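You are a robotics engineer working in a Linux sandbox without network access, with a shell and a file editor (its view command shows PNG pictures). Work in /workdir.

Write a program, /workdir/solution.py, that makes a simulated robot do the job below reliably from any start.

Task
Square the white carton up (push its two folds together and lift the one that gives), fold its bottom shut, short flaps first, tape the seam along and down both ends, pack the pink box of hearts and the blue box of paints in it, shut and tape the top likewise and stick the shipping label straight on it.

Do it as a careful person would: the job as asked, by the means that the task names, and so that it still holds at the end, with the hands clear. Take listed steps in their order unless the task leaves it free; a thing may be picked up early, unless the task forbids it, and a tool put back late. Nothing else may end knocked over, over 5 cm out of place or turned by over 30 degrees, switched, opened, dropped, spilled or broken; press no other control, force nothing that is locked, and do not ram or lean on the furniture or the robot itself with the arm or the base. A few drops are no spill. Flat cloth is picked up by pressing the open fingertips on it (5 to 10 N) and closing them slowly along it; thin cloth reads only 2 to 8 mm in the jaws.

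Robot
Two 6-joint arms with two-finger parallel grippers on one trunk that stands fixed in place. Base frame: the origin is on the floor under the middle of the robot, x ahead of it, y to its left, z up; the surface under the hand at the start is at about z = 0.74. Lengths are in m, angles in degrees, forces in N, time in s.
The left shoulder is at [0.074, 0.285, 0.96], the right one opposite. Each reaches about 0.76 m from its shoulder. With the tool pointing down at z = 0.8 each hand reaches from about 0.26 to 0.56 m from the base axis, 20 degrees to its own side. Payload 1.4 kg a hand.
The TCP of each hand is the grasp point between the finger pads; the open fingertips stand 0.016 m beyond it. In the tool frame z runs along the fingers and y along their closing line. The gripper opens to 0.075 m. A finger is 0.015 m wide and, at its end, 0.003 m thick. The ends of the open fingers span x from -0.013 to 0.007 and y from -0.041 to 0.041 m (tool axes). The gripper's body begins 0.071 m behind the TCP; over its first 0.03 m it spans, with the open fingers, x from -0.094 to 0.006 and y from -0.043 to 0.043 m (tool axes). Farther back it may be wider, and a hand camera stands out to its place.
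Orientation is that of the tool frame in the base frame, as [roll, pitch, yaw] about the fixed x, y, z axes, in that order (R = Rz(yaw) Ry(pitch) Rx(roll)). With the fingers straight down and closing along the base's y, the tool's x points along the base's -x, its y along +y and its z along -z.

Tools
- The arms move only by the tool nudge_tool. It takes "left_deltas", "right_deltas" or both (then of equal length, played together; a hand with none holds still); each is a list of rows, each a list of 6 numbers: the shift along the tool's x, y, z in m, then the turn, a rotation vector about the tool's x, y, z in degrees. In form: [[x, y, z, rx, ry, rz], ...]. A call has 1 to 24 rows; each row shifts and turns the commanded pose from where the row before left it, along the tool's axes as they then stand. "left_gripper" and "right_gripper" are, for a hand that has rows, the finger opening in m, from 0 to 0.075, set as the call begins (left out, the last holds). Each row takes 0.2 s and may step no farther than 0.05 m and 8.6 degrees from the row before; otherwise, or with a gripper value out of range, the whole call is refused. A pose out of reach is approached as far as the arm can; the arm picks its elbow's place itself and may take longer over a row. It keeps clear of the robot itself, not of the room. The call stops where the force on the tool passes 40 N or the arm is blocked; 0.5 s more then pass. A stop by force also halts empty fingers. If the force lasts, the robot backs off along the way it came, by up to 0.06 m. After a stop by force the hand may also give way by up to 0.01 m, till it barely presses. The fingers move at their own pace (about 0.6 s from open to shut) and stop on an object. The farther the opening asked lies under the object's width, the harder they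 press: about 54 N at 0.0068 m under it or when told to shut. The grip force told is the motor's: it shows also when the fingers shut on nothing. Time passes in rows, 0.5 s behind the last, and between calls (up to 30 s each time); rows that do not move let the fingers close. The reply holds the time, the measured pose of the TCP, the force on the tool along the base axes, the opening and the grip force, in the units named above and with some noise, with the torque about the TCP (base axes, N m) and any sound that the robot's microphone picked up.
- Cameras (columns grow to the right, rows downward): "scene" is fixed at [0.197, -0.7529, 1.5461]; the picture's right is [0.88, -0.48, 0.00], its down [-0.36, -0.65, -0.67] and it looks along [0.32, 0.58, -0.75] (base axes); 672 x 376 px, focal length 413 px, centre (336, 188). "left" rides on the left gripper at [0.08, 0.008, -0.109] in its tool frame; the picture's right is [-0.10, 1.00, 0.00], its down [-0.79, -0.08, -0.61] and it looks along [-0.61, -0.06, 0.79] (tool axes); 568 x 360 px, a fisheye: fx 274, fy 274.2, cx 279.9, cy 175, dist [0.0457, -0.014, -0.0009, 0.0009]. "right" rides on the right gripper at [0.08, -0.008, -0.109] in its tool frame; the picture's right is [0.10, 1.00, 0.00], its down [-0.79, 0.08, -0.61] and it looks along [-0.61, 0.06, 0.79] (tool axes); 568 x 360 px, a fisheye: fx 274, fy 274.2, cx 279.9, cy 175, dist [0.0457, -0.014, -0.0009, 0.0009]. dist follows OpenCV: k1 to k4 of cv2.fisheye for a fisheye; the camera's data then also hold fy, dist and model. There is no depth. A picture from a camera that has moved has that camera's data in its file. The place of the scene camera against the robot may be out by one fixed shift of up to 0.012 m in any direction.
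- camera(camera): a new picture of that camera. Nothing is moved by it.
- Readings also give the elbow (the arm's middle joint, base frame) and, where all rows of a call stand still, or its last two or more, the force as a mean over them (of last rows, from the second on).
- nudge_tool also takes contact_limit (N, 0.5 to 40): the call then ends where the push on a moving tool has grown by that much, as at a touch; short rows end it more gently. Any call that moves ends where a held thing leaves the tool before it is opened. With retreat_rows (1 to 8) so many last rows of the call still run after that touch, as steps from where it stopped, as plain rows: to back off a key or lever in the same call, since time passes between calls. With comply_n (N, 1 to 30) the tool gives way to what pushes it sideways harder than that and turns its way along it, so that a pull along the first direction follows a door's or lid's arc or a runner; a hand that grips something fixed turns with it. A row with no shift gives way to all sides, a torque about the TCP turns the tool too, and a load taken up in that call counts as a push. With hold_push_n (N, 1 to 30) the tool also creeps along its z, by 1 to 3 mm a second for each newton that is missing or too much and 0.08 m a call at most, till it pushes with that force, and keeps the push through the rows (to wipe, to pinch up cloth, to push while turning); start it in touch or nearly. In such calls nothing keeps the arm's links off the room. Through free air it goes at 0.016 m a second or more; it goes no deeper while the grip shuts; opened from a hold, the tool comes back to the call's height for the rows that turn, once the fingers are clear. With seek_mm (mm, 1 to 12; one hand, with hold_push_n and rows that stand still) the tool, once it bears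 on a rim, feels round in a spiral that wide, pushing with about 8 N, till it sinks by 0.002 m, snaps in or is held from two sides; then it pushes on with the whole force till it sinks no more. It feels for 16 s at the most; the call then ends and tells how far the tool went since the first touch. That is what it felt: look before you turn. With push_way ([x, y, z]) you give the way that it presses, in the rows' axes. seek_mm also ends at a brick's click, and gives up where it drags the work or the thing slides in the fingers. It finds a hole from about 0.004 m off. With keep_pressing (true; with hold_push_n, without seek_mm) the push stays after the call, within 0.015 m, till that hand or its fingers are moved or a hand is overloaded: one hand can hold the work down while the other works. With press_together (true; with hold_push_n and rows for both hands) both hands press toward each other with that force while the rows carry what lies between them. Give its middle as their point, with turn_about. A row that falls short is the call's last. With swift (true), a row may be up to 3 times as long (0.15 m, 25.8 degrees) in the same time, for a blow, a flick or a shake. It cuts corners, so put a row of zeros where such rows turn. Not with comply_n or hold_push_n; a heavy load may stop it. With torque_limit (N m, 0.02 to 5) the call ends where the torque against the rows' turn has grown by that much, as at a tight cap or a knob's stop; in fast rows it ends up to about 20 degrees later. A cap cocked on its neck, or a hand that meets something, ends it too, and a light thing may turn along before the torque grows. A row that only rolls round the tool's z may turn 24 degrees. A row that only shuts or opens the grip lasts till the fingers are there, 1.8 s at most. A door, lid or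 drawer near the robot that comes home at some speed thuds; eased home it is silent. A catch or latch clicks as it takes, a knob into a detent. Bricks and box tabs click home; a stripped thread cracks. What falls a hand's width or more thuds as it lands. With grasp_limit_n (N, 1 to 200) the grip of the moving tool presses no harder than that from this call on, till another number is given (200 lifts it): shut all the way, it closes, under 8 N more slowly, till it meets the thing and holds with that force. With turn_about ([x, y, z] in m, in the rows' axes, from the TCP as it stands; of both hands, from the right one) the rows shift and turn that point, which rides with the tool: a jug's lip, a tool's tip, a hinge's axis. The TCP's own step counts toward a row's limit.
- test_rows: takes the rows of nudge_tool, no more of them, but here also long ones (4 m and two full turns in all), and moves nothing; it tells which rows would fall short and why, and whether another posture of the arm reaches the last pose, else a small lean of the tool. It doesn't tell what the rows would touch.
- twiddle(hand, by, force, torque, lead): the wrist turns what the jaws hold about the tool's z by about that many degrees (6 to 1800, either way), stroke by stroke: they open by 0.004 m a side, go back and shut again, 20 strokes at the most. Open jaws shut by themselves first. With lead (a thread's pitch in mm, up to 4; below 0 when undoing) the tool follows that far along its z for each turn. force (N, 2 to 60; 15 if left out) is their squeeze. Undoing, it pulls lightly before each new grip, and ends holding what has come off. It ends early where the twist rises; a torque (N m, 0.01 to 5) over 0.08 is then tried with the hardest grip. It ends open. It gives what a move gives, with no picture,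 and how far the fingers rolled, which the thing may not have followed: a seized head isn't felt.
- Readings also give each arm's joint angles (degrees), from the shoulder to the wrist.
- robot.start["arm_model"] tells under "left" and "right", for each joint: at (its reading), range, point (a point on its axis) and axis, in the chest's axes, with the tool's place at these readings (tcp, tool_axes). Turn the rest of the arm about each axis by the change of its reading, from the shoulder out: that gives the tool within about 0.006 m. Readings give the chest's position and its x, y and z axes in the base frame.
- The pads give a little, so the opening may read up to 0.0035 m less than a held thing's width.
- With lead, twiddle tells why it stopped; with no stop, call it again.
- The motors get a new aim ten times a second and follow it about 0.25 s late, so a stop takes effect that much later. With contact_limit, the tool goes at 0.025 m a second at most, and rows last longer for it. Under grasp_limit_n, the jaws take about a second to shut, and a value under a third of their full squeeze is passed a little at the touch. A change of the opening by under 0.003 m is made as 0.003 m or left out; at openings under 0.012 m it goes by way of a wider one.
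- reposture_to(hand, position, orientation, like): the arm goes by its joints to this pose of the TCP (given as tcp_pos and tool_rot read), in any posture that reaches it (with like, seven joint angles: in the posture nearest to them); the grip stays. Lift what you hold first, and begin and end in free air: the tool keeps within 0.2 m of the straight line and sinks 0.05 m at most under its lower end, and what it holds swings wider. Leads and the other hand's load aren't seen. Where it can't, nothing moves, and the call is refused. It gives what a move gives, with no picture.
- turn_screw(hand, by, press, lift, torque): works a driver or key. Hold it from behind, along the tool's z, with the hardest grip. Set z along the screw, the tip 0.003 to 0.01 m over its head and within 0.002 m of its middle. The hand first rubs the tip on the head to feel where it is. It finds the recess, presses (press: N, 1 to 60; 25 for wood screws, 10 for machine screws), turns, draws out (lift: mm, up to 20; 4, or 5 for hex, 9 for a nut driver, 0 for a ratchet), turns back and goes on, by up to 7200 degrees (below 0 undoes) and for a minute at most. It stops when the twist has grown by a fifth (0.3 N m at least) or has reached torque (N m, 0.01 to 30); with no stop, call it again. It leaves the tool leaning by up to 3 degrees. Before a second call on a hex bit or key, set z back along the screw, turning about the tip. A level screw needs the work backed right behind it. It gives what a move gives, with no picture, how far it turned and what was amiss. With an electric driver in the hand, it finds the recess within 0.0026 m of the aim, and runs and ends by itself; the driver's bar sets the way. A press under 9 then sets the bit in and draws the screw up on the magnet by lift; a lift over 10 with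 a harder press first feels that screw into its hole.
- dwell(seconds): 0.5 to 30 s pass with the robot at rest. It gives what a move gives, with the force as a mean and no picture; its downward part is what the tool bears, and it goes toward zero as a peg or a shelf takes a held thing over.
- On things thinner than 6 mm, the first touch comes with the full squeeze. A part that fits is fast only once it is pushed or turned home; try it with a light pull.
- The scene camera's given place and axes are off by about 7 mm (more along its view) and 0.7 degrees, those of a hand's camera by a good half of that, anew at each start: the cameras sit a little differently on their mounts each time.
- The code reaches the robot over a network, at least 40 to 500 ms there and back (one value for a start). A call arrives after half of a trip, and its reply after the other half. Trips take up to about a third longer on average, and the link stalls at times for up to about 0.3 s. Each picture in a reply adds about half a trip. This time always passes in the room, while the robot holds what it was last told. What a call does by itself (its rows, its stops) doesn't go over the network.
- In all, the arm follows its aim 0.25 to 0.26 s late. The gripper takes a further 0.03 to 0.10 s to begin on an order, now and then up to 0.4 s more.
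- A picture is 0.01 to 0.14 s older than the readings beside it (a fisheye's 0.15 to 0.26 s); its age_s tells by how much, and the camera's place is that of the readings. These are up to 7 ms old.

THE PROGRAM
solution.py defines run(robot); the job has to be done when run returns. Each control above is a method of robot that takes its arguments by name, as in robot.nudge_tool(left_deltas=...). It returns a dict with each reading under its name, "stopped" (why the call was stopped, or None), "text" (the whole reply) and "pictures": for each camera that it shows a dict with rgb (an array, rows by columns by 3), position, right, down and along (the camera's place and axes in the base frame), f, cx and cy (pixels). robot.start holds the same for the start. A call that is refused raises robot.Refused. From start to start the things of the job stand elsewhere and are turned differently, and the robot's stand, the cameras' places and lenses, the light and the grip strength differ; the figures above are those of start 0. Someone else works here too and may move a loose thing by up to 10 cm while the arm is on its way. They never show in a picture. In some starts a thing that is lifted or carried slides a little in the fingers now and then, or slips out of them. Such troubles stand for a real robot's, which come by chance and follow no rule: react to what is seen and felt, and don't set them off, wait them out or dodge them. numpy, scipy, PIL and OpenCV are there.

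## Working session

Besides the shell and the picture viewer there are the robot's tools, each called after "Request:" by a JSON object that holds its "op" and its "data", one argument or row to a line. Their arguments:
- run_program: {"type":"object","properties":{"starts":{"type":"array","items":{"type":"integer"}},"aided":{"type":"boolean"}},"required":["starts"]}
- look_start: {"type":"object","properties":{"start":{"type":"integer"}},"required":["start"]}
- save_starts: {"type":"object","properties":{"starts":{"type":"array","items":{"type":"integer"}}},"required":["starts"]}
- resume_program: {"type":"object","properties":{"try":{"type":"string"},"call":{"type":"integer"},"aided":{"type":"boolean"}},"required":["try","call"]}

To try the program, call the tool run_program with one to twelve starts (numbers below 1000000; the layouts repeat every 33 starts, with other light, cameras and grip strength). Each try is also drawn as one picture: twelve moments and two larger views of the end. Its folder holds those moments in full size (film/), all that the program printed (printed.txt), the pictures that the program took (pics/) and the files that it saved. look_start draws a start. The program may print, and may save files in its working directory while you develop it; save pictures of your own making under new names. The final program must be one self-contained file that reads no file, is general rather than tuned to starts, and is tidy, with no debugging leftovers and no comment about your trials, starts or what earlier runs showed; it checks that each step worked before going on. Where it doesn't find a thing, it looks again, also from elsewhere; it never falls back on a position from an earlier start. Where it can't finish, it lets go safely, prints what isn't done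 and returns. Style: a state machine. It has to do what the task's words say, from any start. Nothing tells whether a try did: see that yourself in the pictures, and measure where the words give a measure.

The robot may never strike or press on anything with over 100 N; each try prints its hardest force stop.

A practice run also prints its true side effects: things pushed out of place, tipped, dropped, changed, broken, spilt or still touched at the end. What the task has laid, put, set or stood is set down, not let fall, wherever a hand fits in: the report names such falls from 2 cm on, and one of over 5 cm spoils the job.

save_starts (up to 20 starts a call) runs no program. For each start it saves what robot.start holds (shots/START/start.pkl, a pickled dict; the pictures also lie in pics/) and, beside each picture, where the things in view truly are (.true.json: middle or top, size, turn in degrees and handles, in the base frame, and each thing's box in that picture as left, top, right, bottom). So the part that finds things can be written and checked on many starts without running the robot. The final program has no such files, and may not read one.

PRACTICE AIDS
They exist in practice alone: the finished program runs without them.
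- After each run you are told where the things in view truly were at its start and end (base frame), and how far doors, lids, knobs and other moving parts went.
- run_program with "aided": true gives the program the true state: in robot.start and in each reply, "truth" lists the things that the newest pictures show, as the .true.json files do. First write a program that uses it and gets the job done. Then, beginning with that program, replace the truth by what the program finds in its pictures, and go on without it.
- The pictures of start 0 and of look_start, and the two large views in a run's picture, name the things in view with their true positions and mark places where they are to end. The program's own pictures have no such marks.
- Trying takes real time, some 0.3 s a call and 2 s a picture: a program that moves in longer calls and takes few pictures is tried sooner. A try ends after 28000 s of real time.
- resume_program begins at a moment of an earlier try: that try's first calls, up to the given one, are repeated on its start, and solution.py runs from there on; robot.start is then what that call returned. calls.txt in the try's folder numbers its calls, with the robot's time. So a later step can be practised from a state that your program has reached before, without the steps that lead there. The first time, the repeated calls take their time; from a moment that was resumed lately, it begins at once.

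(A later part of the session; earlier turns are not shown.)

```bash
cd /workdir && cat src/b_arms.py
```

```text
# ---------------------------------------------------------------- arms

STIFFNESS = np.radians([80, 80, 80, 10, 10, 10])  # N m a degree
FLEX = vec(0.04, 0.04, 0.04, 0.6, 0.6, 0.6)  # degrees a N m that the motors' readings miss
FRICTION = vec(0.3, 0.7, 1.0, 0.9, 0.55, 0.58)  # degrees
TRIM_LIMIT = vec(3, 4.5, 4, 14, 12, 12)
MOST_LEAD = 0.078  # a command much farther ahead of the tool counts as a blocked arm
FORCE_STEP = 1.5  # how much a push may grow in a row
HAND_WEIGHT, HAND_CENTRE = 9.5, vec(-0.04, 0, -0.11)
ARM_GUARD = 0.01
ELBOW_ROOM = 0.035
PAPER = vec(0.96, 1, 1)  # the colour of the palest things in a balanced picture
SIGHT = vec(-0.37, 0, 0.93)  # the middle of a hand camera's free view, in the tool frame


class Slipped(Setback):
    """What a hand carried has left it, above a known point."""

    def __init__(self, name, point):
        super().__init__(f'the {name} slipped out of the hand')
        self.name, self.point = name, point


@dataclass
class Aim:
    """The tool point `at` is to be at p, with the tool turned R, pushing with `force`.

    Along the direction `soft` the place is left to what the tool touches.
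    """
    p: np.ndarray
    R: np.ndarray
    at: np.ndarray = field(default_factory=TIP.copy)
    force: np.ndarray = field(default_factory=ZERO.copy)
    soft: np.ndarray = None

    @property
    def tcp(self):
        return self.p - self.R @ self.at

    def by(self, shift):
        return replace(self, p=self.p + shift)

    def back(self, distance):
        return self.by(-distance * self.R[:, 2])

    def pushing(self, force, soft=None):
        return replace(self, force=force, soft=soft)


@dataclass
class Load:
    """What a hand carries, in the tool frame."""
    name: str
    weight: float
    centre: np.ndarray
    spheres: np.ndarray


class Arm:
    """One arm: where it truly is, and which commands bring its soft joints to an aim."""

    def __init__(self, name, start):
        self.name, self.side = name, SIDES[name]
        self.offset, self.trim, self.sense = np.zeros((3, 6))
        self.base = ZERO, np.eye(3)
        self.friction = FRICTION.copy()
        self.load = self.aim = None
        self.adrift = False
        self.read(start)
        self.command, self.aim = self.reading, self.here()
        picture, (p, R) = start['pictures'][name], self.reading
        self.given_mount = R.T @ (picture['position'] - p), R.T @ camera_axes(picture)
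        self.mount = self.given_mount

    def read(self, reply):
        turned = Rotation.from_euler('xyz', reply[self.name + '_tool_rot'], degrees=True)
        self.reading = np.array(reply[self.name + '_tcp_pos']), turned.as_matrix()
        self.gap = reply[self.name + '_finger_gap']
        self.locate()

    def locate(self):
        self.q = self.true_angles(inverse(self.side, *self.reading)[0])
        self.p, self.R = self.pose(self.q)

    def pose(self, q):
        p, R = forward(self.side, q)
        return self.base[0] + p @ self.base[1].T, self.base[1] @ R

    def solve(self, aim):
        return inverse(self.side, (aim.tcp - self.base[0]) @ self.base[1], self.base[1].T @ aim.R)

    def true_angles(self, read):
        q = read + self.offset
        return q - FLEX * (self.hand_torque(q) + self.work_torque(q, self.aim))

    def torque(self, q, at, force):
        p, R = forward(self.side, q)
        return force @ jacobian(self.side, q, p + R @ at)[:3]

    def hand_torque(self, q):
        return self.torque(q, HAND_CENTRE, HAND_WEIGHT * Z)

    def work_torque(self, q, aim):
        carrying = self.torque(q, self.load.centre, self.load.weight * Z) if self.load else 0
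        return carrying + (self.torque(q, aim.at, aim.force) if aim else 0)

    def point(self, at=TIP):
        return self.p + self.R @ at

    def faces(self, point):
        return unit((point - self.point(self.mount[0])) @ self.R) @ SIGHT > cos(48)

    def leaning(self, p, lean, bearing=0):
        """Fingers down at p, their closing line across a bearing, leant away from the shoulder for reach."""
        return turn(np.cross(unit((p - shoulder(self.side)) * LEVEL), Z), lean) @ tool(bearing, 0)

    def eased(self, aim):
        """The aim leant away from the shoulder just as far as the arm's reach needs."""
        axis = np.cross(unit((aim.p - shoulder(self.side)) * LEVEL), Z)
        aims = [replace(aim, R=turn(axis, lean) @ aim.R) for lean in range(0, 45, 2)]
        return next((each for each in aims if self.margin(each) > 6), aims[-1])

    def here(self, at=TIP):
        return Aim(self.point(at), self.R, at)

    def posture(self, q):
        return Aim(*self.pose(q), ZERO)

    def angles(self, aim):
        """The posture for an aim. Where the joints' range ends, the place is kept rather than the turn."""
        low, high = LOWER + self.offset + vec(2, 2, 17, 2, 2, 2), UPPER + self.offset - 2
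        q = self.solve(aim)[0]
        if ((low < q) & (q < high)).all():
            return q
        q, weights = np.clip(q, low, high), vec(20, 20, 20, 1, 1, 1)
        for _ in range(5):
            p, R = self.pose(q)
            missing = np.r_[aim.p - p - R @ aim.at, np.radians(R @ turn_between(R, aim.R))]
            slopes = np.vstack([weights[:, None] * jacobian(self.side, q, p + R @ aim.at), 0.1 * np.eye(6)])
            q = q + np.degrees(lsq_linear(slopes, np.r_[weights * missing, np.zeros(6)],
                                          np.radians([low - q, high - q]), method='bvls').x)
        return q

    def margin(self, *aims):
        """How many degrees the joints stay inside their range at these aims."""
        least = []
        for aim in aims:
            q, margin = self.solve(aim)
            least.append(min(margin + 4, (q - self.offset - LOWER).min(), (UPPER + self.offset - q).min()))
        return min(least)

    def hand(self, gap=None):
        hand = hand_spheres(self.gap if gap is None else gap)
        return np.vstack([hand, self.load.spheres]) if self.load else hand

    def spheres(self, q=None, gap=None):
        return placed(arm_spheres(self.side, self.q if q is None else q, self.hand(gap)), *self.base)

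    def as_read(self, q=None, gap=None):
        """The arm's spheres where the robot itself takes them to be, as it keeps the arms apart."""
        return arm_spheres(self.side, (self.q if q is None else q) - self.offset, self.hand(gap))

    def yielded(self, aim, lead=0.0):
        if aim.soft is None:
            return aim
        ahead = (self.point(aim.at) - aim.p) @ aim.soft + lead * np.sign(aim.force @ aim.soft)
        return aim.by(aim.soft * np.clip(ahead, -0.02, 0.02))

    def between(self, a, b, share, by_joints):
        if by_joints:
            p, R = self.pose(self.angles(a) * (1 - share) + self.angles(b) * share)
            p = p + R @ b.at
        else:
            p, R = (a.tcp + a.R @ b.at) * (1 - share) + b.p * share, a.R @ turn(turn_between(a.R, b.R), share)
        return Aim(p, R, b.at, a.force * (1 - share) + b.force * share)

    def motor_angles(self, q, aim, allowance=0.0):
        """The command under which the arm bears its load and an aim's push at the true angles q."""
        work = self.work_torque(q, aim)
        lead = work / STIFFNESS + allowance
        lead *= MOST_LEAD / max(norm(forward(self.side, q + lead)[0] - forward(self.side, q)[0]), MOST_LEAD)
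        q = q - self.offset + FLEX * (work + self.hand_torque(q)) + lead
        return np.clip(q, LOWER + 1 + vec(0, 0, 15, 0, 0, 0), UPPER - 1)

    def commands(self, aims):
        """Joint commands for a way, with an allowance for sag and for friction."""
        resting, self.sense = self.q, np.zeros(6)
        commands = [inverse(self.side, *self.command)[0]]
        for aim in aims:
            q = self.angles(aim)
            if norm(turn_between(self.pose(q)[1], aim.R)) > 16:
                raise Setback(f'the {self.name} hand cannot reach {aim.p.round(2)}')
            moves = np.abs(q - resting) > 0.12
            self.sense, resting = np.where(moves, np.sign(q - resting), self.sense), np.where(moves, q, resting)
            commands.append(self.motor_angles(q, aim, self.trim + self.friction * self.sense))
        return commands


def stride(a, b, step, angle):
    """How many rows it takes from pose a to pose b."""
    return max(1, int(np.ceil(max(norm(b[0] - a[0]) / step, norm(turn_between(a[1], b[1])) / angle))))


class Rig:
    """Both arms and the cameras."""

    def __init__(self, robot):
        self.robot = robot
        self.arms = {name: Arm(name, robot.start) for name in SIDES}
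        self.left, self.right = self.arms.values()
        self.scene_pose, self.gains = None, {}
        self.obstacles = {'table': Block(vec(0.7, 0, TABLE - 0.1), vec(1.2, 3, 0.2))}
        self.heard = ''
        self.random = np.random.default_rng(0)

    def other(self, arm):
        return self.left if arm is self.right else self.right

    def call(self, control, **arguments):
        try:
            reply = getattr(self.robot, control)(**arguments)
        except self.robot.Refused as refusal:
            raise Setback(f'{control} was refused: {refusal}')
        for arm in self.arms.values():
            arm.read(reply)
        self.heard += ''.join(line for line in reply['text'].splitlines() if line.startswith('heard'))
        return reply

    def send(self, poses, jaws, **options):
        """Plays commanded poses as rows; tells why they were stopped, if they were."""
        for first in range(0, len(next(iter(poses.values()))), 24):
            arguments = {name + '_gripper': float(np.clip(gap, 0, OPEN)) for name, gap in jaws.items()}
            for name, way in poses.items():
                way = [self.arms[name].command] + way[first:first + 24]
                arguments[name + '_deltas'] = [[*map(float, R.T @ (p2 - p)), *map(float, turn_between(R, R2))]
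                                               for (p, R), (p2, R2) in zip(way, way[1:])]
            reply = self.call('nudge_tool', **arguments, **options)
            for name, way in poses.items():
                self.arms[name].command = way[first:first + 24][-1]
            if reply['stopped'] or 'hand out of reach' in reply['text']:
                for arm in map(self.arms.get, SIDES if reply['stopped'] else poses):
                    arm.command, arm.adrift = arm.reading, not reply['stopped']
                return reply['stopped'] or 'a hand fell short of its way'
        return None

    def way_points(self, legs, step, angle, by_joints):
        """Aims at even steps along the legs, equally many for each hand."""
        points = {name: [] for name in legs}
        last = {name: self.arms[name].yielded(self.arms[name].aim) for name in legs}
        for k in range(max(map(len, legs.values()))):
            goal = {name: self.arms[name].yielded(way[min(k, len(way) - 1)], 0.002) for name, way in legs.items()}
            count = max(max(stride((last[name].tcp, last[name].R), (aim.tcp, aim.R), step, angle),
                            int((norm(aim.force) - norm(last[name].force)) / FORCE_STEP)) for name, aim in goal.items())
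            for name, aim in goal.items():
                points[name] += [self.arms[name].between(last[name], aim, (i + 1) / count, by_joints)
                                 for i in range(count)]
            last = goal
        return points

    def poses(self, points, still):
        commands = {name: self.arms[name].commands(aims) for name, aims in points.items()}
        poses = {name: [] for name in points}
        for k in range(len(next(iter(points.values())))):
            count = max(stride(forward(SIDES[name], way[k]), forward(SIDES[name], way[k + 1]), 0.044, 7.8)
                        for name, way in commands.items())
            count = max(count, *(int(np.abs(way[k + 1] - way[k]).max() / 10) + 1 for way in commands.values()))
            for name, way in commands.items():
                poses[name] += zip(*forward(SIDES[name], np.linspace(way[k], way[k + 1], count + 1)[1:]))
        return {name: way + way[-1:] * still for name, way in poses.items()}

    def move(self, left=None, right=None, times=1, gain=0.7, step=0.03, angle=6, still=2, free=False,
             by_joints=False, jaws=None, retries=2):
        """Takes each hand through its aims, then trims its commands by `gain` of what is missing.

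        A free move starts untrimmed. `times` repeats the last aim.
        """
        legs = {name: way if isinstance(way, list) else [way] for name, way in zip(SIDES, (left, right)) if way}
        arms = [self.arms[name] for name in legs]
        for _ in range(times):
            points = self.way_points(legs, step, angle, by_joints)
            before = {arm.name: arm.q for arm in arms}
            for arm in arms:
                arm.trim = arm.trim * (not free)
            poses = self.poses(points, still)
            for arm in arms:
                legs[arm.name] = legs[arm.name][-1:]
                arm.aim = legs[arm.name][0]
            stopped = self.send(poses, jaws or {})
            if stopped:
                return self.after_stop(stopped, retries, gain=gain, step=step, jaws=jaws)
            for arm in arms:
                missing = arm.angles(arm.yielded(arm.aim)) - arm.q
                if not free:
                    arm.trim = np.clip(arm.trim + gain * missing, -TRIM_LIMIT, TRIM_LIMIT)
                elif still >= 3 and not arm.load:
                    lag = np.clip(missing * arm.sense, -0.6, 0.6) * (np.abs(arm.q - before[arm.name]) > 1.5)
                    arm.friction = np.clip(arm.friction + 0.25 * lag, 0.4 * FRICTION, 1.8 * FRICTION)

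    def after_stop(self, reason, retries, **options):
        """A stop drops both hands' commands. Card that springs out of empty jaws, a command that has run too far
        ahead, or the jolt of a touch that was meant, is no reason to end a move."""
        goals, harmless = {name: arm.aim for name, arm in self.arms.items()}, 'held thing' in reason
        for arm in self.arms.values():
            meant, arm.aim = arm.aim.force.any() and 'its limit' in reason, arm.here(arm.aim.at)
            if arm.load and 'held thing' in reason and f'{arm.name} hand' in reason:
                arm.load, lost = None, arm.load
                raise Slipped(lost.name, arm.point(lost.centre))
            if (meant or 'blocked' in reason) and f'{arm.name} hand' in reason:
                arm.trim, retries, harmless = 0.3 * arm.trim, retries - 1, True
        if retries > 0 and harmless:
            return self.move(**goals, **options, retries=retries - 1)
        for arm in self.arms.values():
            arm.trim = np.zeros(6)
        raise Setback(reason)

    def grip(self, limit=200, **gaps):
        stopped = self.send({name: [self.arms[name].command] for name in gaps}, gaps, grasp_limit_n=limit)
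        if stopped:
            self.after_stop(stopped, 0)

    def draw_back(self):
        """Draws both hands back from whatever they may touch; empty jaws let go first."""
        for arm in self.arms.values():
            arm.aim, arm.trim = arm.here(), np.zeros(6)
            if arm.adrift:
                self.anchor(arm)
        self.move(self.left.aim, self.right.aim, free=True, still=4,
                  jaws={name: 0.026 for name, arm in self.arms.items() if not arm.load and arm.gap < 0.024})
        for arm in self.arms.values():
            if not arm.load and self.room(arm.spheres()) < 0:
                self.step_clear(arm, [arm.aim.back(back) for back in (0.03, 0.06)])
        for arm in 3 * list(self.arms.values()):
            if self.clearance(arm, arm.q) < ELBOW_ROOM:
                self.step_clear(arm, [arm.here().back(back).by(vec(*shift, up)) for back, up, *shift in
                                      product((0, 0.03), (0.01, 0.04), (-0.015, 0, 0.015), (-0.015, 0, 0.015))])

    def step_clear(self, arm, aims):
        """Takes a hand to that one of some near aims which leaves it the most room, as far as it gets."""
        aims = [aim for aim in aims if arm.margin(aim) > 2]
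        if aims:
            room = self.clearance(arm, np.array([arm.angles(aim) for aim in aims]))
            with suppress(Setback):
                self.move(**{arm.name: aims[np.argmax(room)]}, free=True)
            if arm.adrift:
                self.anchor(arm)

    def anchor(self, arm):
        """Makes the commanded pose known again after a row fell short."""
        p, R = arm.reading
        self.call('reposture_to', hand=arm.name, position=p.tolist(),
                  orientation=Rotation.from_matrix(R).as_euler('xyz', degrees=True).tolist())
        arm.command, arm.adrift, arm.aim = (p, R), False, arm.here()

    def room(self, spheres, ignore=()):
        """How far an arm's spheres, from the forearm on, are from the robot's body and from the obstacles."""
        lower = spheres[..., 6:, :]
        blocks = ROBOT_BODY + [block for name, block in self.obstacles.items() if name not in ignore]
        return np.min([(block.distance(lower[..., :3]) - lower[..., 3]).min(-1) for block in blocks], 0)

    def clearance(self, arm, q, ignore=(), other_q=None):
        apart = sphere_gap(arm.as_read(q), self.other(arm).as_read(other_q)) - ARM_GUARD
        return np.minimum(apart, self.room(arm.spheres(q), ignore))

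    def route(self, arm, goal, ignore):
        """Postures that lead round the obstacles to the goal, and how far the way cuts into them."""
        def judge(vias):
            ends = np.broadcast_to([arm.q, goal], (len(vias), 2, 6))
            corners = np.concatenate([ends[:, :1], vias, ends[:, 1:]], 1)
            way = np.linspace(corners[:, :-1], corners[:, 1:], 8, endpoint=False, axis=2).reshape(len(vias), -1, 6)
            gaps, tcp = self.clearance(arm, way, ignore), forward(arm.side, way)[0]
            wanted = np.minimum(ELBOW_ROOM, (at_ends + 0.25 * norm(tcp[:, :, None] - end_points)).min(-1) - 0.004)
            lack = np.maximum(wanted - gaps, 0).max(1)
            length = np.abs(np.diff(corners, axis=1)).max(2).sum(1) / 400 + norm(np.diff(tcp, axis=1)).sum(1) / 2
            return lack, 100 * lack + length + bool(arm.load) * tcp[..., 2].mean(1)

        at_ends = self.clearance(arm, np.array([arm.q, goal]), ignore)
        end_points = forward(arm.side, np.array([arm.q, goal]))[0]
        best, spread = np.linspace(arm.q, goal, 4)[1:3], np.full((2, 6), 22.0)
        lack = judge(best[None])[0][0]
        if lack == 0:
            return [], 0
        for _ in range(16 if arm.load else 8):
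            noise = self.random.normal(size=(60, 2, 6)) + self.random.normal(size=(60, 1, 6))
            vias = np.clip(best + 0.7 * spread * noise, LOWER + vec(90, 45, 35, 10, 15, 10), UPPER - 10)
            vias[0] = best
            lacks, costs = judge(vias)
            elite = np.argsort(costs)[:8]
            best, lack, spread = vias[elite[0]], lacks[elite[0]], 0.5 * spread + 0.5 * vias[elite].std(0)
        return [arm.posture(q) for q in best], lack

    def travel(self, left=None, right=None, jaws=None, ignore=()):
        """Takes the hands through free air, round the known things and each other."""
        goals = {name: aim for name, aim in zip(SIDES, (left, right)) if aim}
        options = dict(free=True, by_joints=True, step=0.045, angle=8, still=3)
        for name in goals:
            if self.arms[name].adrift:
                self.anchor(self.arms[name])
        ends = {name: self.arms[name].angles(aim) for name, aim in goals.items()}
        if len(goals) == 2:
            ways = [np.linspace(arm.q, ends[name], 16) for name, arm in self.arms.items()]
            gaps = np.minimum(self.clearance(self.left, ways[0], ignore, ways[1]),
                              self.clearance(self.right, ways[1], ignore, ways[0]))
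            if gaps.min() >= min(ELBOW_ROOM, gaps[0], gaps[-1]) - 0.002:
                return self.move(**goals, jaws=jaws, **options)

        def blocked(name):
            arm = self.arms[name]
            return -sphere_gap(arm.as_read(ends[name]), self.other(arm).as_read())

        for name in sorted(goals, key=blocked):
            arm = self.arms[name]
            vias, lack = self.route(arm, ends[name], ignore)
            if lack > ELBOW_ROOM:
                raise Setback(f'the {name} hand has no free way')
            self.move(**{name: vias + [goals[name]]}, jaws={name: jaws[name]} if name in (jaws or {}) else None,
                      **options)

    def vantage(self, arm, point, views, way=None):
        """A free posture from which a hand's camera sees a point: along a way, or from another side than the views."""
        q = self.random.uniform(LOWER + vec(75, 50, 30, 12, 20, 12), UPPER - vec(100, 40, 35, 12, 20, 12), (40000, 6))
        p, R = arm.pose(q)
        sight = point - p - R @ arm.mount[0]
        ray = unit(sight)
        cost = (6 * norm(np.einsum('ni,nij->nj', ray, R) - SIGHT) + 8 * np.abs(norm(sight) - 0.34)
                + 2 * (np.abs(ray[:, 2] + 0.72) if way is None else 2 * norm(ray - way)) + np.abs(q - arm.q).max(1) / 200)
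        for view in views:
            cost += 0.8 * np.exp(-4 * norm(ray - unit(point - view.position)) ** 2)
        best = np.argsort(cost)[:300]
        room = self.clearance(arm, q[best])
        return arm.posture(q[best[np.argmin(cost[best] + 100 * np.maximum(0.05 - room, 0))]])

    def look(self, camera):
        picture = self.robot.camera(camera=camera)['pictures'][camera]
        view = View(camera, picture, np.vstack([arm.spheres() for arm in self.arms.values()]))
        view.balance(self.gains.get(camera, 1))
        if camera in self.arms:
            arm = self.arms[camera]
            R = view.axes @ arm.given_mount[1].T
            view.read = inverse(arm.side, view.position - R @ arm.given_mount[0], R)[0]
        self.place(view)
        return view

    def balance(self, views):
        """Learns each camera's colour cast from the palest parts of its pictures, and takes it out."""
        for camera in {view.camera for view in views}:
            own = [view for view in views if view.camera == camera]
            gains = PAPER / np.median([view.palest() for view in own], 0)
            self.gains[camera] = self.gains.get(camera, 1) * gains
            for view in own:
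                view.balance(gains)

    def place(self, view):
        """Gives a view its calibrated pose."""
        if view.camera in self.arms:
            arm = self.arms[view.camera]
            view.q = arm.true_angles(view.read)
            p, R = arm.pose(view.q)
            view.position, view.axes = p + R @ arm.mount[0], R @ arm.mount[1]
        elif self.scene_pose:
            view.position, view.axes = self.scene_pose
```

```bash
cd /workdir && cat src/z_job.py
```

```text
# ---------------------------------------------------------------- the job

STEPS = ['carton squared up', 'bottom taped', 'boxes packed', 'top taped', 'label stuck on', 'gun put back']
MOST_TRIES, MOST_VISITS = 5, 24


class Job:
    """The state machine. Each state is a method that does a step, checks it and names the next state."""

    def __init__(self, robot):
        self.rig = Rig(robot)
        self.left, self.right = self.rig.left, self.rig.right
        self.scene = Scene(self.rig)
        self.boxes, self.gun = Boxes(self.scene, 'left'), Gun(self.scene, 'right')
        self.handling, self.folding = Handling(self.scene), Folding(self.scene)
        self.labelling, self.taping = Labelling(self.scene), None
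        self.done, self.abandoned = set(), False
        self.strips = Counter()

    def survey(self):
        self.scene.survey()
        return 'clear_work_place'

    def clear_work_place(self):
        keep_out = Block(vec(self.handling.sheet_goal()[0], -0.05, TABLE), vec(0.3, 0.63, 1))
        in_the_way = [name for name in BOXES
                      if keep_out.distance(posed(outline(BOXES[name][0]), self.scene.places[name])).min() < -0.012]
        if not in_the_way:
            return 'place_sheet'
        self.rig.travel(right=rest('right'))
        self.boxes.shift(max(in_the_way, key=lambda name: self.scene.places[name][1]), keep_out)
        return 'clear_work_place'

    def place_sheet(self):
        if self.handling.sheet_lies_well():
            return 'open_sheet'
        self.handling.slide_sheet(self.handling.sheet_goal())
        return 'place_sheet'

    def open_sheet(self):
        tube = self.handling.lift_fold()
        if tube is None:
            return 'place_sheet'
        self.look_at_tube(tube)
        return 'square_up'

    def look_at_tube(self, expected):
        return self.scene.measure([expected], (0.008, 0.012, 3, 10, 0.1, 0.1, 0.1, 0.1), [self.right])

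    def square_up(self):
        corner = self.scene.carton.state[3]
        if corner < 10:
            self.scene.flatten()
            return 'place_sheet'
        if 76 < corner < 104:
            self.done.add('carton squared up')
            return 'stand_up'
        self.look_at_tube(self.handling.over_bend(self.scene.carton))
        return 'square_up'

    def look_at_carton(self, expected, flap_doubt=4, views=None):
        return self.scene.measure([expected], (0.012, 0.012, 5, 8, *[flap_doubt] * 4), [self.left, self.right], views)

    def look_from_above(self, expected):
        self.folding.hover(expected)
        return self.look_at_carton(expected)

    def stand_up(self):
        goal = self.handling.turning_place()
        if not self.lies_within(goal, 0.045, 12):
            self.look_at_tube(self.handling.shift(self.scene.carton, goal))
            return 'square_up'
        self.look_from_above(self.handling.stand_up(self.scene.carton))
        return 'close_carton'

    def lies_within(self, goal, distance, angle):
        off = self.scene.carton.state[:3] - goal
        return np.abs(off[:2]).max() < distance and abs(off[2]) < angle

    def close_carton(self):
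        """Picks the next step at the upper end, by how its flaps stand."""
        carton = self.scene.carton
        goal = self.handling.closing_place(carton.stance)
        if carton.flaps[2:].min() >= 36:
            self.taping = Taping.planned(self.scene)
            ready = self.lies_within(goal, 0.008, 2.5) or self.taping.leeway() > 1.4 and self.lies_within(goal, 0.03, 8)
            return 'take_gun' if ready else 'place_carton'
        if not self.lies_within(goal, 0.018, 6):
            return 'place_carton'
        if carton.flaps[2:].min() >= 14:
            return 'press_long_flaps'
        return 'fold_long_flaps' if carton.flaps[:2].min() > 40 else 'fold_short_flaps'

    def place_carton(self):
        carton = self.scene.carton
        self.look_from_above(self.handling.shift(carton, self.handling.closing_place(carton.stance)))
        return 'close_carton'

    def fold_short_flaps(self):
        self.folding.short_flaps(self.scene.carton)
        if self.look_at_carton(self.scene.carton.folded(SHORT_IN), 10).flaps[:2].min() < 40:
            raise Setback('a short flap has not stayed folded')
        return 'close_carton'

    def fold_long_flaps(self):
        self.folding.long_flaps(self.scene.carton)
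        if self.look_at_carton(self.scene.carton.folded(HALF_IN), 6).flaps[2:].min() < 14:
            raise Setback('a long flap has not stayed folded')
        return 'close_carton'

    def press_long_flaps(self):
        self.folding.press_long_flaps(self.scene.carton)
        if self.look_at_carton(self.scene.carton.folded(ALL_IN), 6).flaps[2:].min() < 36:
            raise Setback('a long flap has not stayed down')
        return 'close_carton'

    def take_gun(self):
        if not self.gun.lies_handy():
            self.rig.travel(left=rest('left'))
            self.gun.turn_round()
            return 'take_gun'
        self.rig.travel(right=rest('right').by(-0.1 * Y))
        self.taping.hold_flaps()
        self.gun.take(self.taping.slant)
        return 'tape'

    def fetch_gun(self):
        """Lays the gun flat and handy again after a fall."""
        if self.scene.fallen_gun:
            self.gun.set_right()
        else:
            self.gun.turn_round()
        return 'recover'

    def tape(self):
        self.taping.lay()
        self.gun.put_down()
        return 'check_tape'

    def check_tape(self):
        views = self.scene.views_of_ends([])
        carton = self.look_at_carton(self.scene.carton.folded(SHUT), 2, views)
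        end = 'bottom' if carton.stance == 'bottom up' else 'top'
        lengths = tape_lengths(carton, views)
        if (lengths < LEAST_TAPE).any():
            lengths = tape_lengths(carton, self.scene.views_of_ends(views))
        print(f'Tape at the {end}, on the right wall, the seam and the left wall:', lengths.round(3), 'm')
        self.strips[end] += 1
        if (lengths < LEAST_TAPE).any():
            return 'give_up' if self.strips[end] == MOST_TRIES else 'close_carton'
        self.done.add(f'{end} taped')
        return 'turn_over' if end == 'bottom' else 'peel_label'

    def turn_over(self):
        goal = self.handling.turning_place()
        if not self.lies_within(goal, 0.022, 6):
            self.look_at_carton(self.handling.shift(self.scene.carton, goal))
            return 'turn_over'
        self.look_from_above(self.handling.turn_over(self.scene.carton))
        return 'pack'

    def pack(self):
        if len(self.scene.packed) == len(PACKING_ORDER):
            self.done.add('boxes packed')
            self.look_from_above(self.scene.carton)
            return 'close_carton'
        name = PACKING_ORDER[len(self.scene.packed)]
        self.rig.travel(right=rest('right'))
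        self.boxes.pack(name)
        if not self.scene.in_carton(name, self.left):
            raise Setback(f'the {name} is not in the carton')
        return 'pack'

    def peel_label(self):
        self.labelling.peel()
        if self.labelling.on_feeder():
            self.left.load = None
            raise Setback('the label has stayed on its feeder')
        return 'lay_label'

    def lay_label(self):
        self.labelling.lay()
        return 'smooth_label'

    def smooth_label(self):
        self.labelling.smooth()
        return 'check_label'

    def check_label(self):
        found = self.labelling.on_carton()
        if found is None:
            self.labelling.laid = False
            return 'peel_label' if self.labelling.on_feeder() else 'give_up'
        print('The label is turned by {} degrees and lies {:.3f} m from its goal.'.format(*found))
        if abs(found[0]) > STRAIGHT:
            return 'give_up'
        self.done.add('label stuck on')
        return 'put_gun_back'

    def put_gun_back(self):
        if not self.gun.is_home():
            self.gun.put_back()
            return 'put_gun_back'
        self.done.add('gun put back')
        return 'finish'

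    def finish(self):
        self.rig.draw_back()
        self.rig.travel(rest('left'), rest('right'), jaws=dict.fromkeys(SIDES, OPEN))
        return None

    def give_up(self):
        """Leaves the carton as it is and tidies up; if that is what fails, only lets go."""
        tidying, self.abandoned = self.abandoned or 'label stuck on' in self.done, True
        return 'let_go' if tidying or not self.scene.surveyed else 'recover'

    def let_go(self):
        for action in (self.rig.draw_back, self.boxes.put_down, self.gun.put_down, self.finish):
            with suppress(*TROUBLES):
                action()

    def recover(self):
        """Takes the hands clear, sets down what they hold, and looks how things stand now."""
        self.rig.draw_back()
        if self.right.load:
            self.rig.travel(left=pose_aim(LEFT_ASIDE))
        for carrier in (self.boxes, self.gun):
            carrier.put_down()
        if not self.scene.surveyed:
            return 'survey'
        self.rig.travel(rest('left'), rest('right'))
        self.scene.take_stock()
        return self.next_step()

    def next_step(self):
        carton, done = self.scene.carton, self.done
        if self.scene.fallen_gun or not (self.gun.is_home() or self.gun.lies_handy()):
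            return 'fetch_gun'
        if self.abandoned or 'label stuck on' in done:
            return 'put_gun_back'
        if carton is None:
            return 'clear_work_place'
        if carton.stance == 'lying':
            return 'square_up'
        if carton.stance == 'bottom up' and 'bottom taped' in done:
            return 'turn_over'
        if carton.stance == 'upright' and 'boxes packed' not in done:
            return 'pack'
        if 'top taped' in done:
            return 'lay_label' if self.left.load else 'smooth_label' if self.labelling.laid else 'peel_label'
        return 'check_tape' if carton.flaps[2:].min() > 75 else 'close_carton'

    def enter(self, state):
        return getattr(self, state)()

    def work(self, state='survey'):
        visits, failures = Counter(), Counter()
        while state:
            visits[state] += 1
            if visits[state] > MOST_VISITS or failures[state] >= MOST_TRIES:
                visits, failures, state = Counter(), Counter(), 'give_up'
            try:
                following = self.enter(state)
                failures[state] = 0
            except TROUBLES as trouble:
                print(f'{state}: {trouble}')
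                if isinstance(trouble, Slipped) and trouble.name in GRIPS:
                    self.scene.places[trouble.name] = trouble.point * LEVEL
                failures[state] += 1
                following = 'recover'
            state = following
        missing = [step for step in STEPS if step not in self.done]
        print('Not done: ' + ', '.join(missing) if missing else 'The job is done.')


def run(robot):
    Job(robot).work()
```

View /workdir/runs/093_start47/film.png

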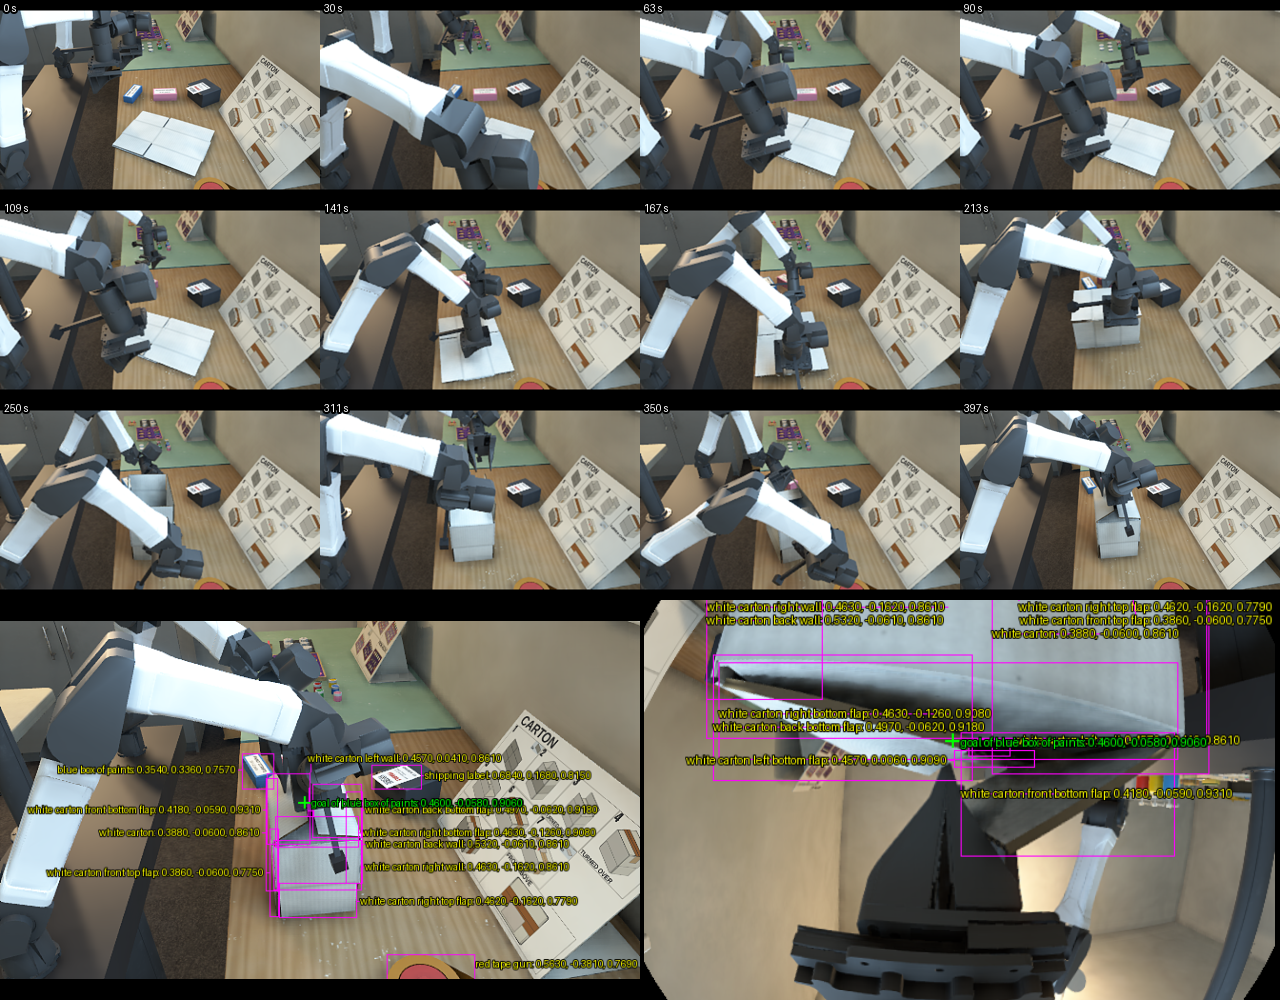

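```bash
cd /workdir && cat src/f_carton.py && cat src/g_scene.py && cat ed.py
```

```text
# ---------------------------------------------------------------- the opened carton

HALF_LENGTH, HALF_WIDTH = LENGTH / 2 + CARD, WIDTH / 2 + CARD
RIM_HEIGHT = {'lying': TABLE + 2 * HALF_WIDTH, 'bottom up': TABLE + LONG_FLAP + HEIGHT + 0.002,
              'upright': TABLE + HEIGHT + 0.003}
# How the four upper flaps stand at each stage of the closing.
ALL_UP, SHORT_IN, HALF_IN, ALL_IN, SHUT = vec((0, 0, 0, 0), (60, 60, 0, 0), (85, 85, 24, 24), (88, 88, 46, 46), (90,) * 4)


@dataclass
class Carton:
    """The carton as a tube: lying on its front wall, standing on its top flaps, or upright.

    Its state is x, y, the bearing of u (along the seam, to the robot's right), the angle from u to the end walls,
    and how far the upper flaps are folded in: right, left (the short ones), back and front (the long ones).
    """
    stance: str
    state: np.ndarray

    @property
    def u(self):
        return heading(self.state[2])

    @property
    def v(self):
        return heading(self.state[2] + 90)

    @property
    def rim(self):
        return at_height(self.state, RIM_HEIGHT[self.stance])

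    @property
    def flaps(self):
        return self.state[4:]

    def at(self, along, across=0.0, up=0.0):
        return self.rim + along * self.u + across * self.v + up * Z

    def folded(self, flaps):
        return replace(self, state=np.r_[self.state[:4], flaps])

    def variants(self):
        """The ways it may be after a step that was broken off."""
        if self.stance == 'lying':
            return [replace(self, state=np.r_[self.state[:3], corner, ALL_UP]) for corner in (4, 25, 50, 70, 88, 110)]
        return [self.folded(flaps) for flaps in (ALL_UP, SHORT_IN * vec(0, 1, 0, 0), SHORT_IN, HALF_IN, ALL_IN, SHUT)]

    def strip(self, start, end):
        """Rows of points across the carton, along a line between two places given from the middle of its rim."""
        return self.rim + np.linspace(start, end, 50)[:, None] + np.linspace(-0.056, 0.056, 15)[:, None] * self.v

    def shape(self, state):
        long, short = HALF_LENGTH * X, HALF_WIDTH * heading(state[3])
        walls = [(long, short, SHORT_FLAP, CARD), (-long, -short, SHORT_FLAP, CARD),
                 (short, -long, LONG_FLAP, 0), (-short, long, LONG_FLAP, 0)]
        faces, depth = [], HEIGHT + 0.003
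        for (middle, half, flap, drop), fold in zip(walls, state[4:]):
            inward, hinge = unit(np.cross(Z, half)), half - 0.006 * unit(half) * (0.6 + drop / CARD)
            faces += [quad(middle - drop * Z, half, (drop - depth) * Z),
                      quad(middle - drop * Z, hinge, flap * (cos(fold) * Z + sin(fold) * inward))]
            if self.stance != 'upright':
                faces.append(quad(middle - depth * Z, hinge, (drop - flap + 0.001) * Z))
        if self.stance == 'upright':
            faces.append(quad(-short - depth * Z, long, 2 * short))
        if self.stance == 'lying':
            return posed((faces + short + depth / 2 * Z) @ turn(X, -90) + TABLE * Z, state)
        return posed(faces + RIM_HEIGHT[self.stance] * Z, state)

def unbroken_tape(views, strip, outward):
    """The share of a strip before the first gap in its tape, which is browner than the card on either side."""
    taped = np.zeros(len(strip), bool)
    for view in views:
        if unit(view.position - strip.mean((0, 1))) @ outward > 0.3:
            red, _, blue = np.moveaxis(view.sample(np.float32(view.rgb), view.project(strip)) + 6, -1, 0)
            brown = np.where(view.shows(strip), np.log(red / blue), np.nan)
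            taped |= brown[:, 6:9].min(1) > np.fmin.reduce(brown[:, [0, 1, -2, -1]], 1) + 0.22
    return np.argmax(np.r_[np.convolve(taped, np.ones(7), 'valid') == 0, np.zeros(6), 1]) / len(strip)


def tape_lengths(carton, views):
    """The length of tape down the right wall, along the seam and down the left wall."""
    end, down = HALF_LENGTH * carton.u, -0.08 * Z
    lines = [(end, end + down, carton.u), (0.96 * end, -0.96 * end, Z), (-end, down - end, -carton.u)]
    return vec(*(norm(b - a) * unbroken_tape(views, carton.strip(a, b), outward) for a, b, outward in lines))


# ---------------------------------------------------------------- what is where

# Poses (x, y, z, bearing, tilt, roll) of the left and right hand from which the table is first looked over.
SURVEY = [((0.36, 0.23, 0.90, -80, 5, -90), (0.31, -0.19, 0.90, -60, 30, -65)),
          ((0.44, -0.05, 0.95, -5, 35, 45), (0.36, -0.46, 0.90, -35, 10, -45)),
          ((0.42, 0.24, 0.91, 35, 40, 90), (0.45, -0.10, 1.00, 70, 35, 35)),
          ((0.50, 0.25, 0.98, -20, 20, 40), (0.47, -0.43, 0.93, 35, 30, 100)),
          ((0.34, 0.37, 0.88, -55, 5, -65), (0.48, -0.20, 0.94, -10, 15, 45)),
          ((0.49, 0.19, 0.94, -50, 40, -60), (0.47, -0.44, 0.94, -65, 30, 25)),
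          ((0.28, 0.11, 0.92, -60, 30, -70), (0.48, -0.16, 0.90, 20, 35, 95)),
          ((0.44, 0.20, 0.99, 35, 30, -30), (0.45, -0.51, 0.92, -60, 20, 20)),
          ((0.47, 0.23, 0.91, 35, 5, -35), (0.44, -0.59, 0.95, -30, 25, 55))]


def pose_aim(pose):
    return Aim(vec(*pose[:3]), tool(*pose[3:]))


def rest(name):
    """Where a hand waits, out of the way of the other."""
    return pose_aim((0.36, 0.34 * SIDES[name], 0.95, 0, 15, 0))


class Scene:
    """Where the things were last seen, and the ways to look for them."""

    def __init__(self, rig):
        self.rig = rig
        self.places = {}
        self.carton = self.carton_to_be = self.fallen_gun = None
        self.packed = []
        self.front = self.left_end = None
        self.surveyed = False

    def note(self, name, place):
        self.places[name] = place
        self.rig.obstacles[name] = block_at(place, *ROOM[name])

    def note_carton(self, carton):
        self.carton = carton
        self.rig.obstacles['carton'] = bounding(carton.shape(carton.state), carton.state[2])

    def flatten(self):
        """Takes the carton for a flat sheet again."""
        self.carton = None
        self.forget('carton')
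        self.find('sheet', self.rig.arms.values())

    def forget(self, name):
        self.rig.obstacles.pop(name, None)

    def take_stock(self):
        """Looks for what a setback may have left elsewhere: things that have left a hand unseen, and the carton."""
        arms = list(self.rig.arms.values())
        if 'gun' not in self.rig.obstacles:
            self.find_fallen_gun()
        if self.carton is None:
            self.find('sheet', arms)
        else:
            views, middle = [self.rig.look('scene')], self.carton.rim - 0.04 * Z
            for arm in arms:
                views = self.look_again(arm, middle, views)
            cartons = [each for carton in (self.carton, self.carton_to_be) if carton for each in carton.variants()]
            self.measure(cartons, (0.02, 0.02, 8, 10, *[0.1 if self.carton.stance == 'lying' else 10] * 4), arms, views)
        for name in set(BOXES) - set(self.rig.obstacles) - set(self.packed):
            if not self.in_carton(name, self.rig.left):
                self.find(name, [self.rig.left])

    def find_fallen_gun(self):
        """Finds the gun however it lies. Unless that is flat on the table, its pose is kept for setting it right."""
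        rig, middle, views = self.rig, at_height(self.places['gun'], TABLE + 0.04), [self.rig.look('scene')]
        for attempt in range(6):
            views = self.look_again(rig.left if attempt % 2 and middle[1] > -0.3 else rig.right, middle, views)
            state, support = fit_fallen_gun(views, middle, self.carton.rim[2] - TABLE)
            p, R = gun_pose(state)
            if support > WELL_SEEN:
                middle = p + 0.04 * R[:, 0]
                if attempt > 1:
                    break
        else:
            raise Setback('the gun was not found')
        self.places['gun'] = state[[0, 1, 3]]
        self.fallen_gun = None if R[2, 2] > cos(12) and state[2] < 0.012 else (p, R)
        if self.fallen_gun:
            rig.obstacles['gun'] = bounding(p + GUN_HULL @ R.T, state[3])
        else:
            self.find('gun', [rig.right], views)

    def room(self, points, ignore=()):
        """How far points are from the robot's body and from the things on the table."""
        blocks = [block for name, block in self.rig.obstacles.items() if name not in ('table', *ignore)]
        return np.min([block.distance(points) for block in blocks + ROBOT_BODY], 0)

    def aim_cost(self, arm, aims, gap, ignore):
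        """How badly aims suit an arm, by its joints' range and by the things that it comes near."""
        margin = arm.margin(*aims, aims[0].by(0.06 * Z))
        if margin < 3:
            return np.inf
        room = self.rig.room(arm.spheres(np.array([arm.angles(aim) for aim in aims]), gap), ignore).min()
        return max(12 - margin, 0) / 10 + 200 * max(0.008 - room, 0)

    def survey(self):
        rig, views = self.rig, []
        rig.obstacles['unknown'] = Block(vec(0.6, 0, TABLE), vec(0.9, 2, 0.18))
        for poses in SURVEY:
            rig.travel(*map(pose_aim, poses))
            views += [rig.look('left'), rig.look('right')]
        views.append(rig.look('scene'))
        rig.balance(views)
        marks = calibrate(rig, views)
        self.front, self.left_end = find_table(views)
        for name in FINDERS:
            self.find(name, rig.arms.values(), views=views)
        self.forget('unknown')
        rig.obstacles['leaflet'] = find_leaflet(marks, [rig.obstacles[name] for name in FINDERS])
        self.surveyed = True

    def pictures(self, point):
        return [self.rig.look(camera) for camera in ['scene'] + [name for name, arm in self.rig.arms.items()
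                                                                 if arm.faces(point)]]

    def look_again(self, arm, point, views, way=None):
        self.rig.travel(**{arm.name: self.rig.vantage(arm, point, views, way)}, jaws={arm.name: OPEN})
        return views + [self.rig.look(arm.name)]

    def past_carton(self, views, place):
        """The views without what the carton hides of the table round a place."""
        if self.carton is None or place is None:
            return views
        return [view.behind(self.carton.shape(self.carton.state), at_height(place, TABLE)) for view in views]

    def find(self, name, free=(), views=None, doubt=0.0015):
        """Finds a loose thing, first near where it was. Free hands go to look from elsewhere if need be."""
        last, free = self.places.get(name), list(free)
        views = views or self.pictures(at_height(last, TABLE))

        def allowed(points, reach):
            inside = anywhere(points) if last is None else near(last, reach)(points)
            return inside & ~near(self.places['gun'], 0.14)(points) if name in BOXES else inside

        for attempt in range(5):
            found = FINDERS[name](self.past_carton(views, last), partial(allowed, reach=0.13 + 0.1 * attempt), last)
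            if found.support > WELL_SEEN and found.doubt[:2].max() < doubt:
                self.note(name, found.state)
                return found.state
            if not free:
                break
            centre = found.state if last is None or attempt % 2 else last
            views = self.look_again(free[attempt % len(free)], at_height(centre, TABLE), views)
        if name in GRIPS:
            self.forget(name)
        raise Setback(f'the {name} was not found')

    def still_at(self, name, place, tolerance, free):
        """Whether a thing lies where it was, seen without taking a hand away."""
        aims = [arm.aim for arm in free]
        shift = self.find(name, free, doubt=max(tolerance / 5, 0.0015)) - place
        stayed = all(arm.aim is aim for arm, aim in zip(free, aims))
        return stayed and norm(shift[:2]) < tolerance and abs(wrap(shift[2], 180)) < 500 * tolerance

    def measure(self, cartons, spread, free, views=None):
        """Fits the carton to new pictures, starting from the ways it may be, then from guesses round those."""
        middle, spread = cartons[0].rim - 0.04 * Z, vec(*spread)
        views, guesses = views or self.pictures(middle), cartons

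        def fitted(carton, shift=0.0):
            found = fit(carton.shape, carton.state + shift, spread, views, 'card')
            return found.support, found.doubt[:2].max(), replace(carton, state=found.state)

        for attempt in range(4):
            fits = sorted(map(fitted, guesses), key=lambda each: -each[0])
            for k, noise in enumerate(self.rig.random.normal(size=(6 + 8 * attempt, len(spread)))):
                if max(each[0] for each in fits) < PLAINLY_SEEN:
                    fits.append(fitted(fits[k % min(3, len(guesses))][2] if len(cartons) > 1 else cartons[0],
                                       (1.5 + attempt) * noise * spread))
            support, doubt, carton = max(fits, key=lambda each: each[0])
            if support > WELL_SEEN and doubt < 0.0012:
                self.note_carton(carton)
                self.carton_to_be = None
                return carton
            views, guesses = self.look_again(free[attempt % len(free)], middle, views), [carton] + cartons
        raise Setback('the carton is not as expected')

    def in_carton(self, name, arm):
        """Whether a box's colour shows inside the open carton; it is then noted as packed."""
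        carton, views = self.carton, []
        if carton is None or carton.stance != 'upright':
            return False
        points = np.array([carton.at(along, across, -0.05) for along in np.arange(-0.095, 0.1, 0.003)
                           for across in np.arange(-0.066, 0.07, 0.003)])
        for attempt in range(3):
            view = self.look_again(arm, carton.rim, views, -Z)[-1] if attempt or not arm.faces(carton.rim) \
                else self.rig.look(arm.name)
            rays = points - view.position
            seen = view.shows(points) & (meets(carton.shape(carton.state), view.position, unit(rays)) > norm(rays))
            coloured = view.sample(likeness(view, BOXES[name][1]), view.project(points[seen])) > 0.5
            if coloured.sum() > 40:
                self.packed.append(name)
                return True
            views.append(view)
        return False

    def views_of_ends(self, views):
        """More pictures that show the carton's top and both its end walls."""
        views = views + [self.rig.look('scene')]
        for arm in self.rig.arms.values():
            outward = -arm.side * self.carton.u
            points = self.carton.strip(HALF_LENGTH * outward, HALF_LENGTH * outward - 0.07 * Z)
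            for _ in range(3):
                views = self.look_again(arm, points.mean((0, 1)), views, unit(-outward - 0.7 * Z))
                if views[-1].shows(points).mean() > 0.97:
                    break
        return views
def sub(f,a,b,n=1):
    f='/workdir/src/'+[x for x in __import__('os').listdir('/workdir/src') if x.startswith(f)][0];s=open(f).read();assert s.count(a)>=1,(f,a);open(f,'w').write(s.replace(a,b) if n==0 else s.replace(a,b,n))
def put(f,name,text):
    "replaces the function or method of that name"
    import re
    f='/workdir/src/'+[x for x in __import__('os').listdir('/workdir/src') if x.startswith(f)][0];L=open(f).read().split('\n')
    i=[k for k,l in enumerate(L) if re.match(r'\s*(def|class) '+name+r'[(:]',l)];assert len(i)==1,(name,i);i=i[0];ind=len(L[i])-len(L[i].lstrip());j=i+1
    while j<len(L) and (not L[j].strip() or len(L[j])-len(L[j].lstrip())>ind): j+=1
    while not L[j-1].strip(): j-=1
    new=text.strip('\n').split('\n') if text else []
    if not new:
        while j<len(L) and not L[j].strip(): j+=1
    open(f,'w').write('\n'.join(L[:i]+new+L[j:]))
```

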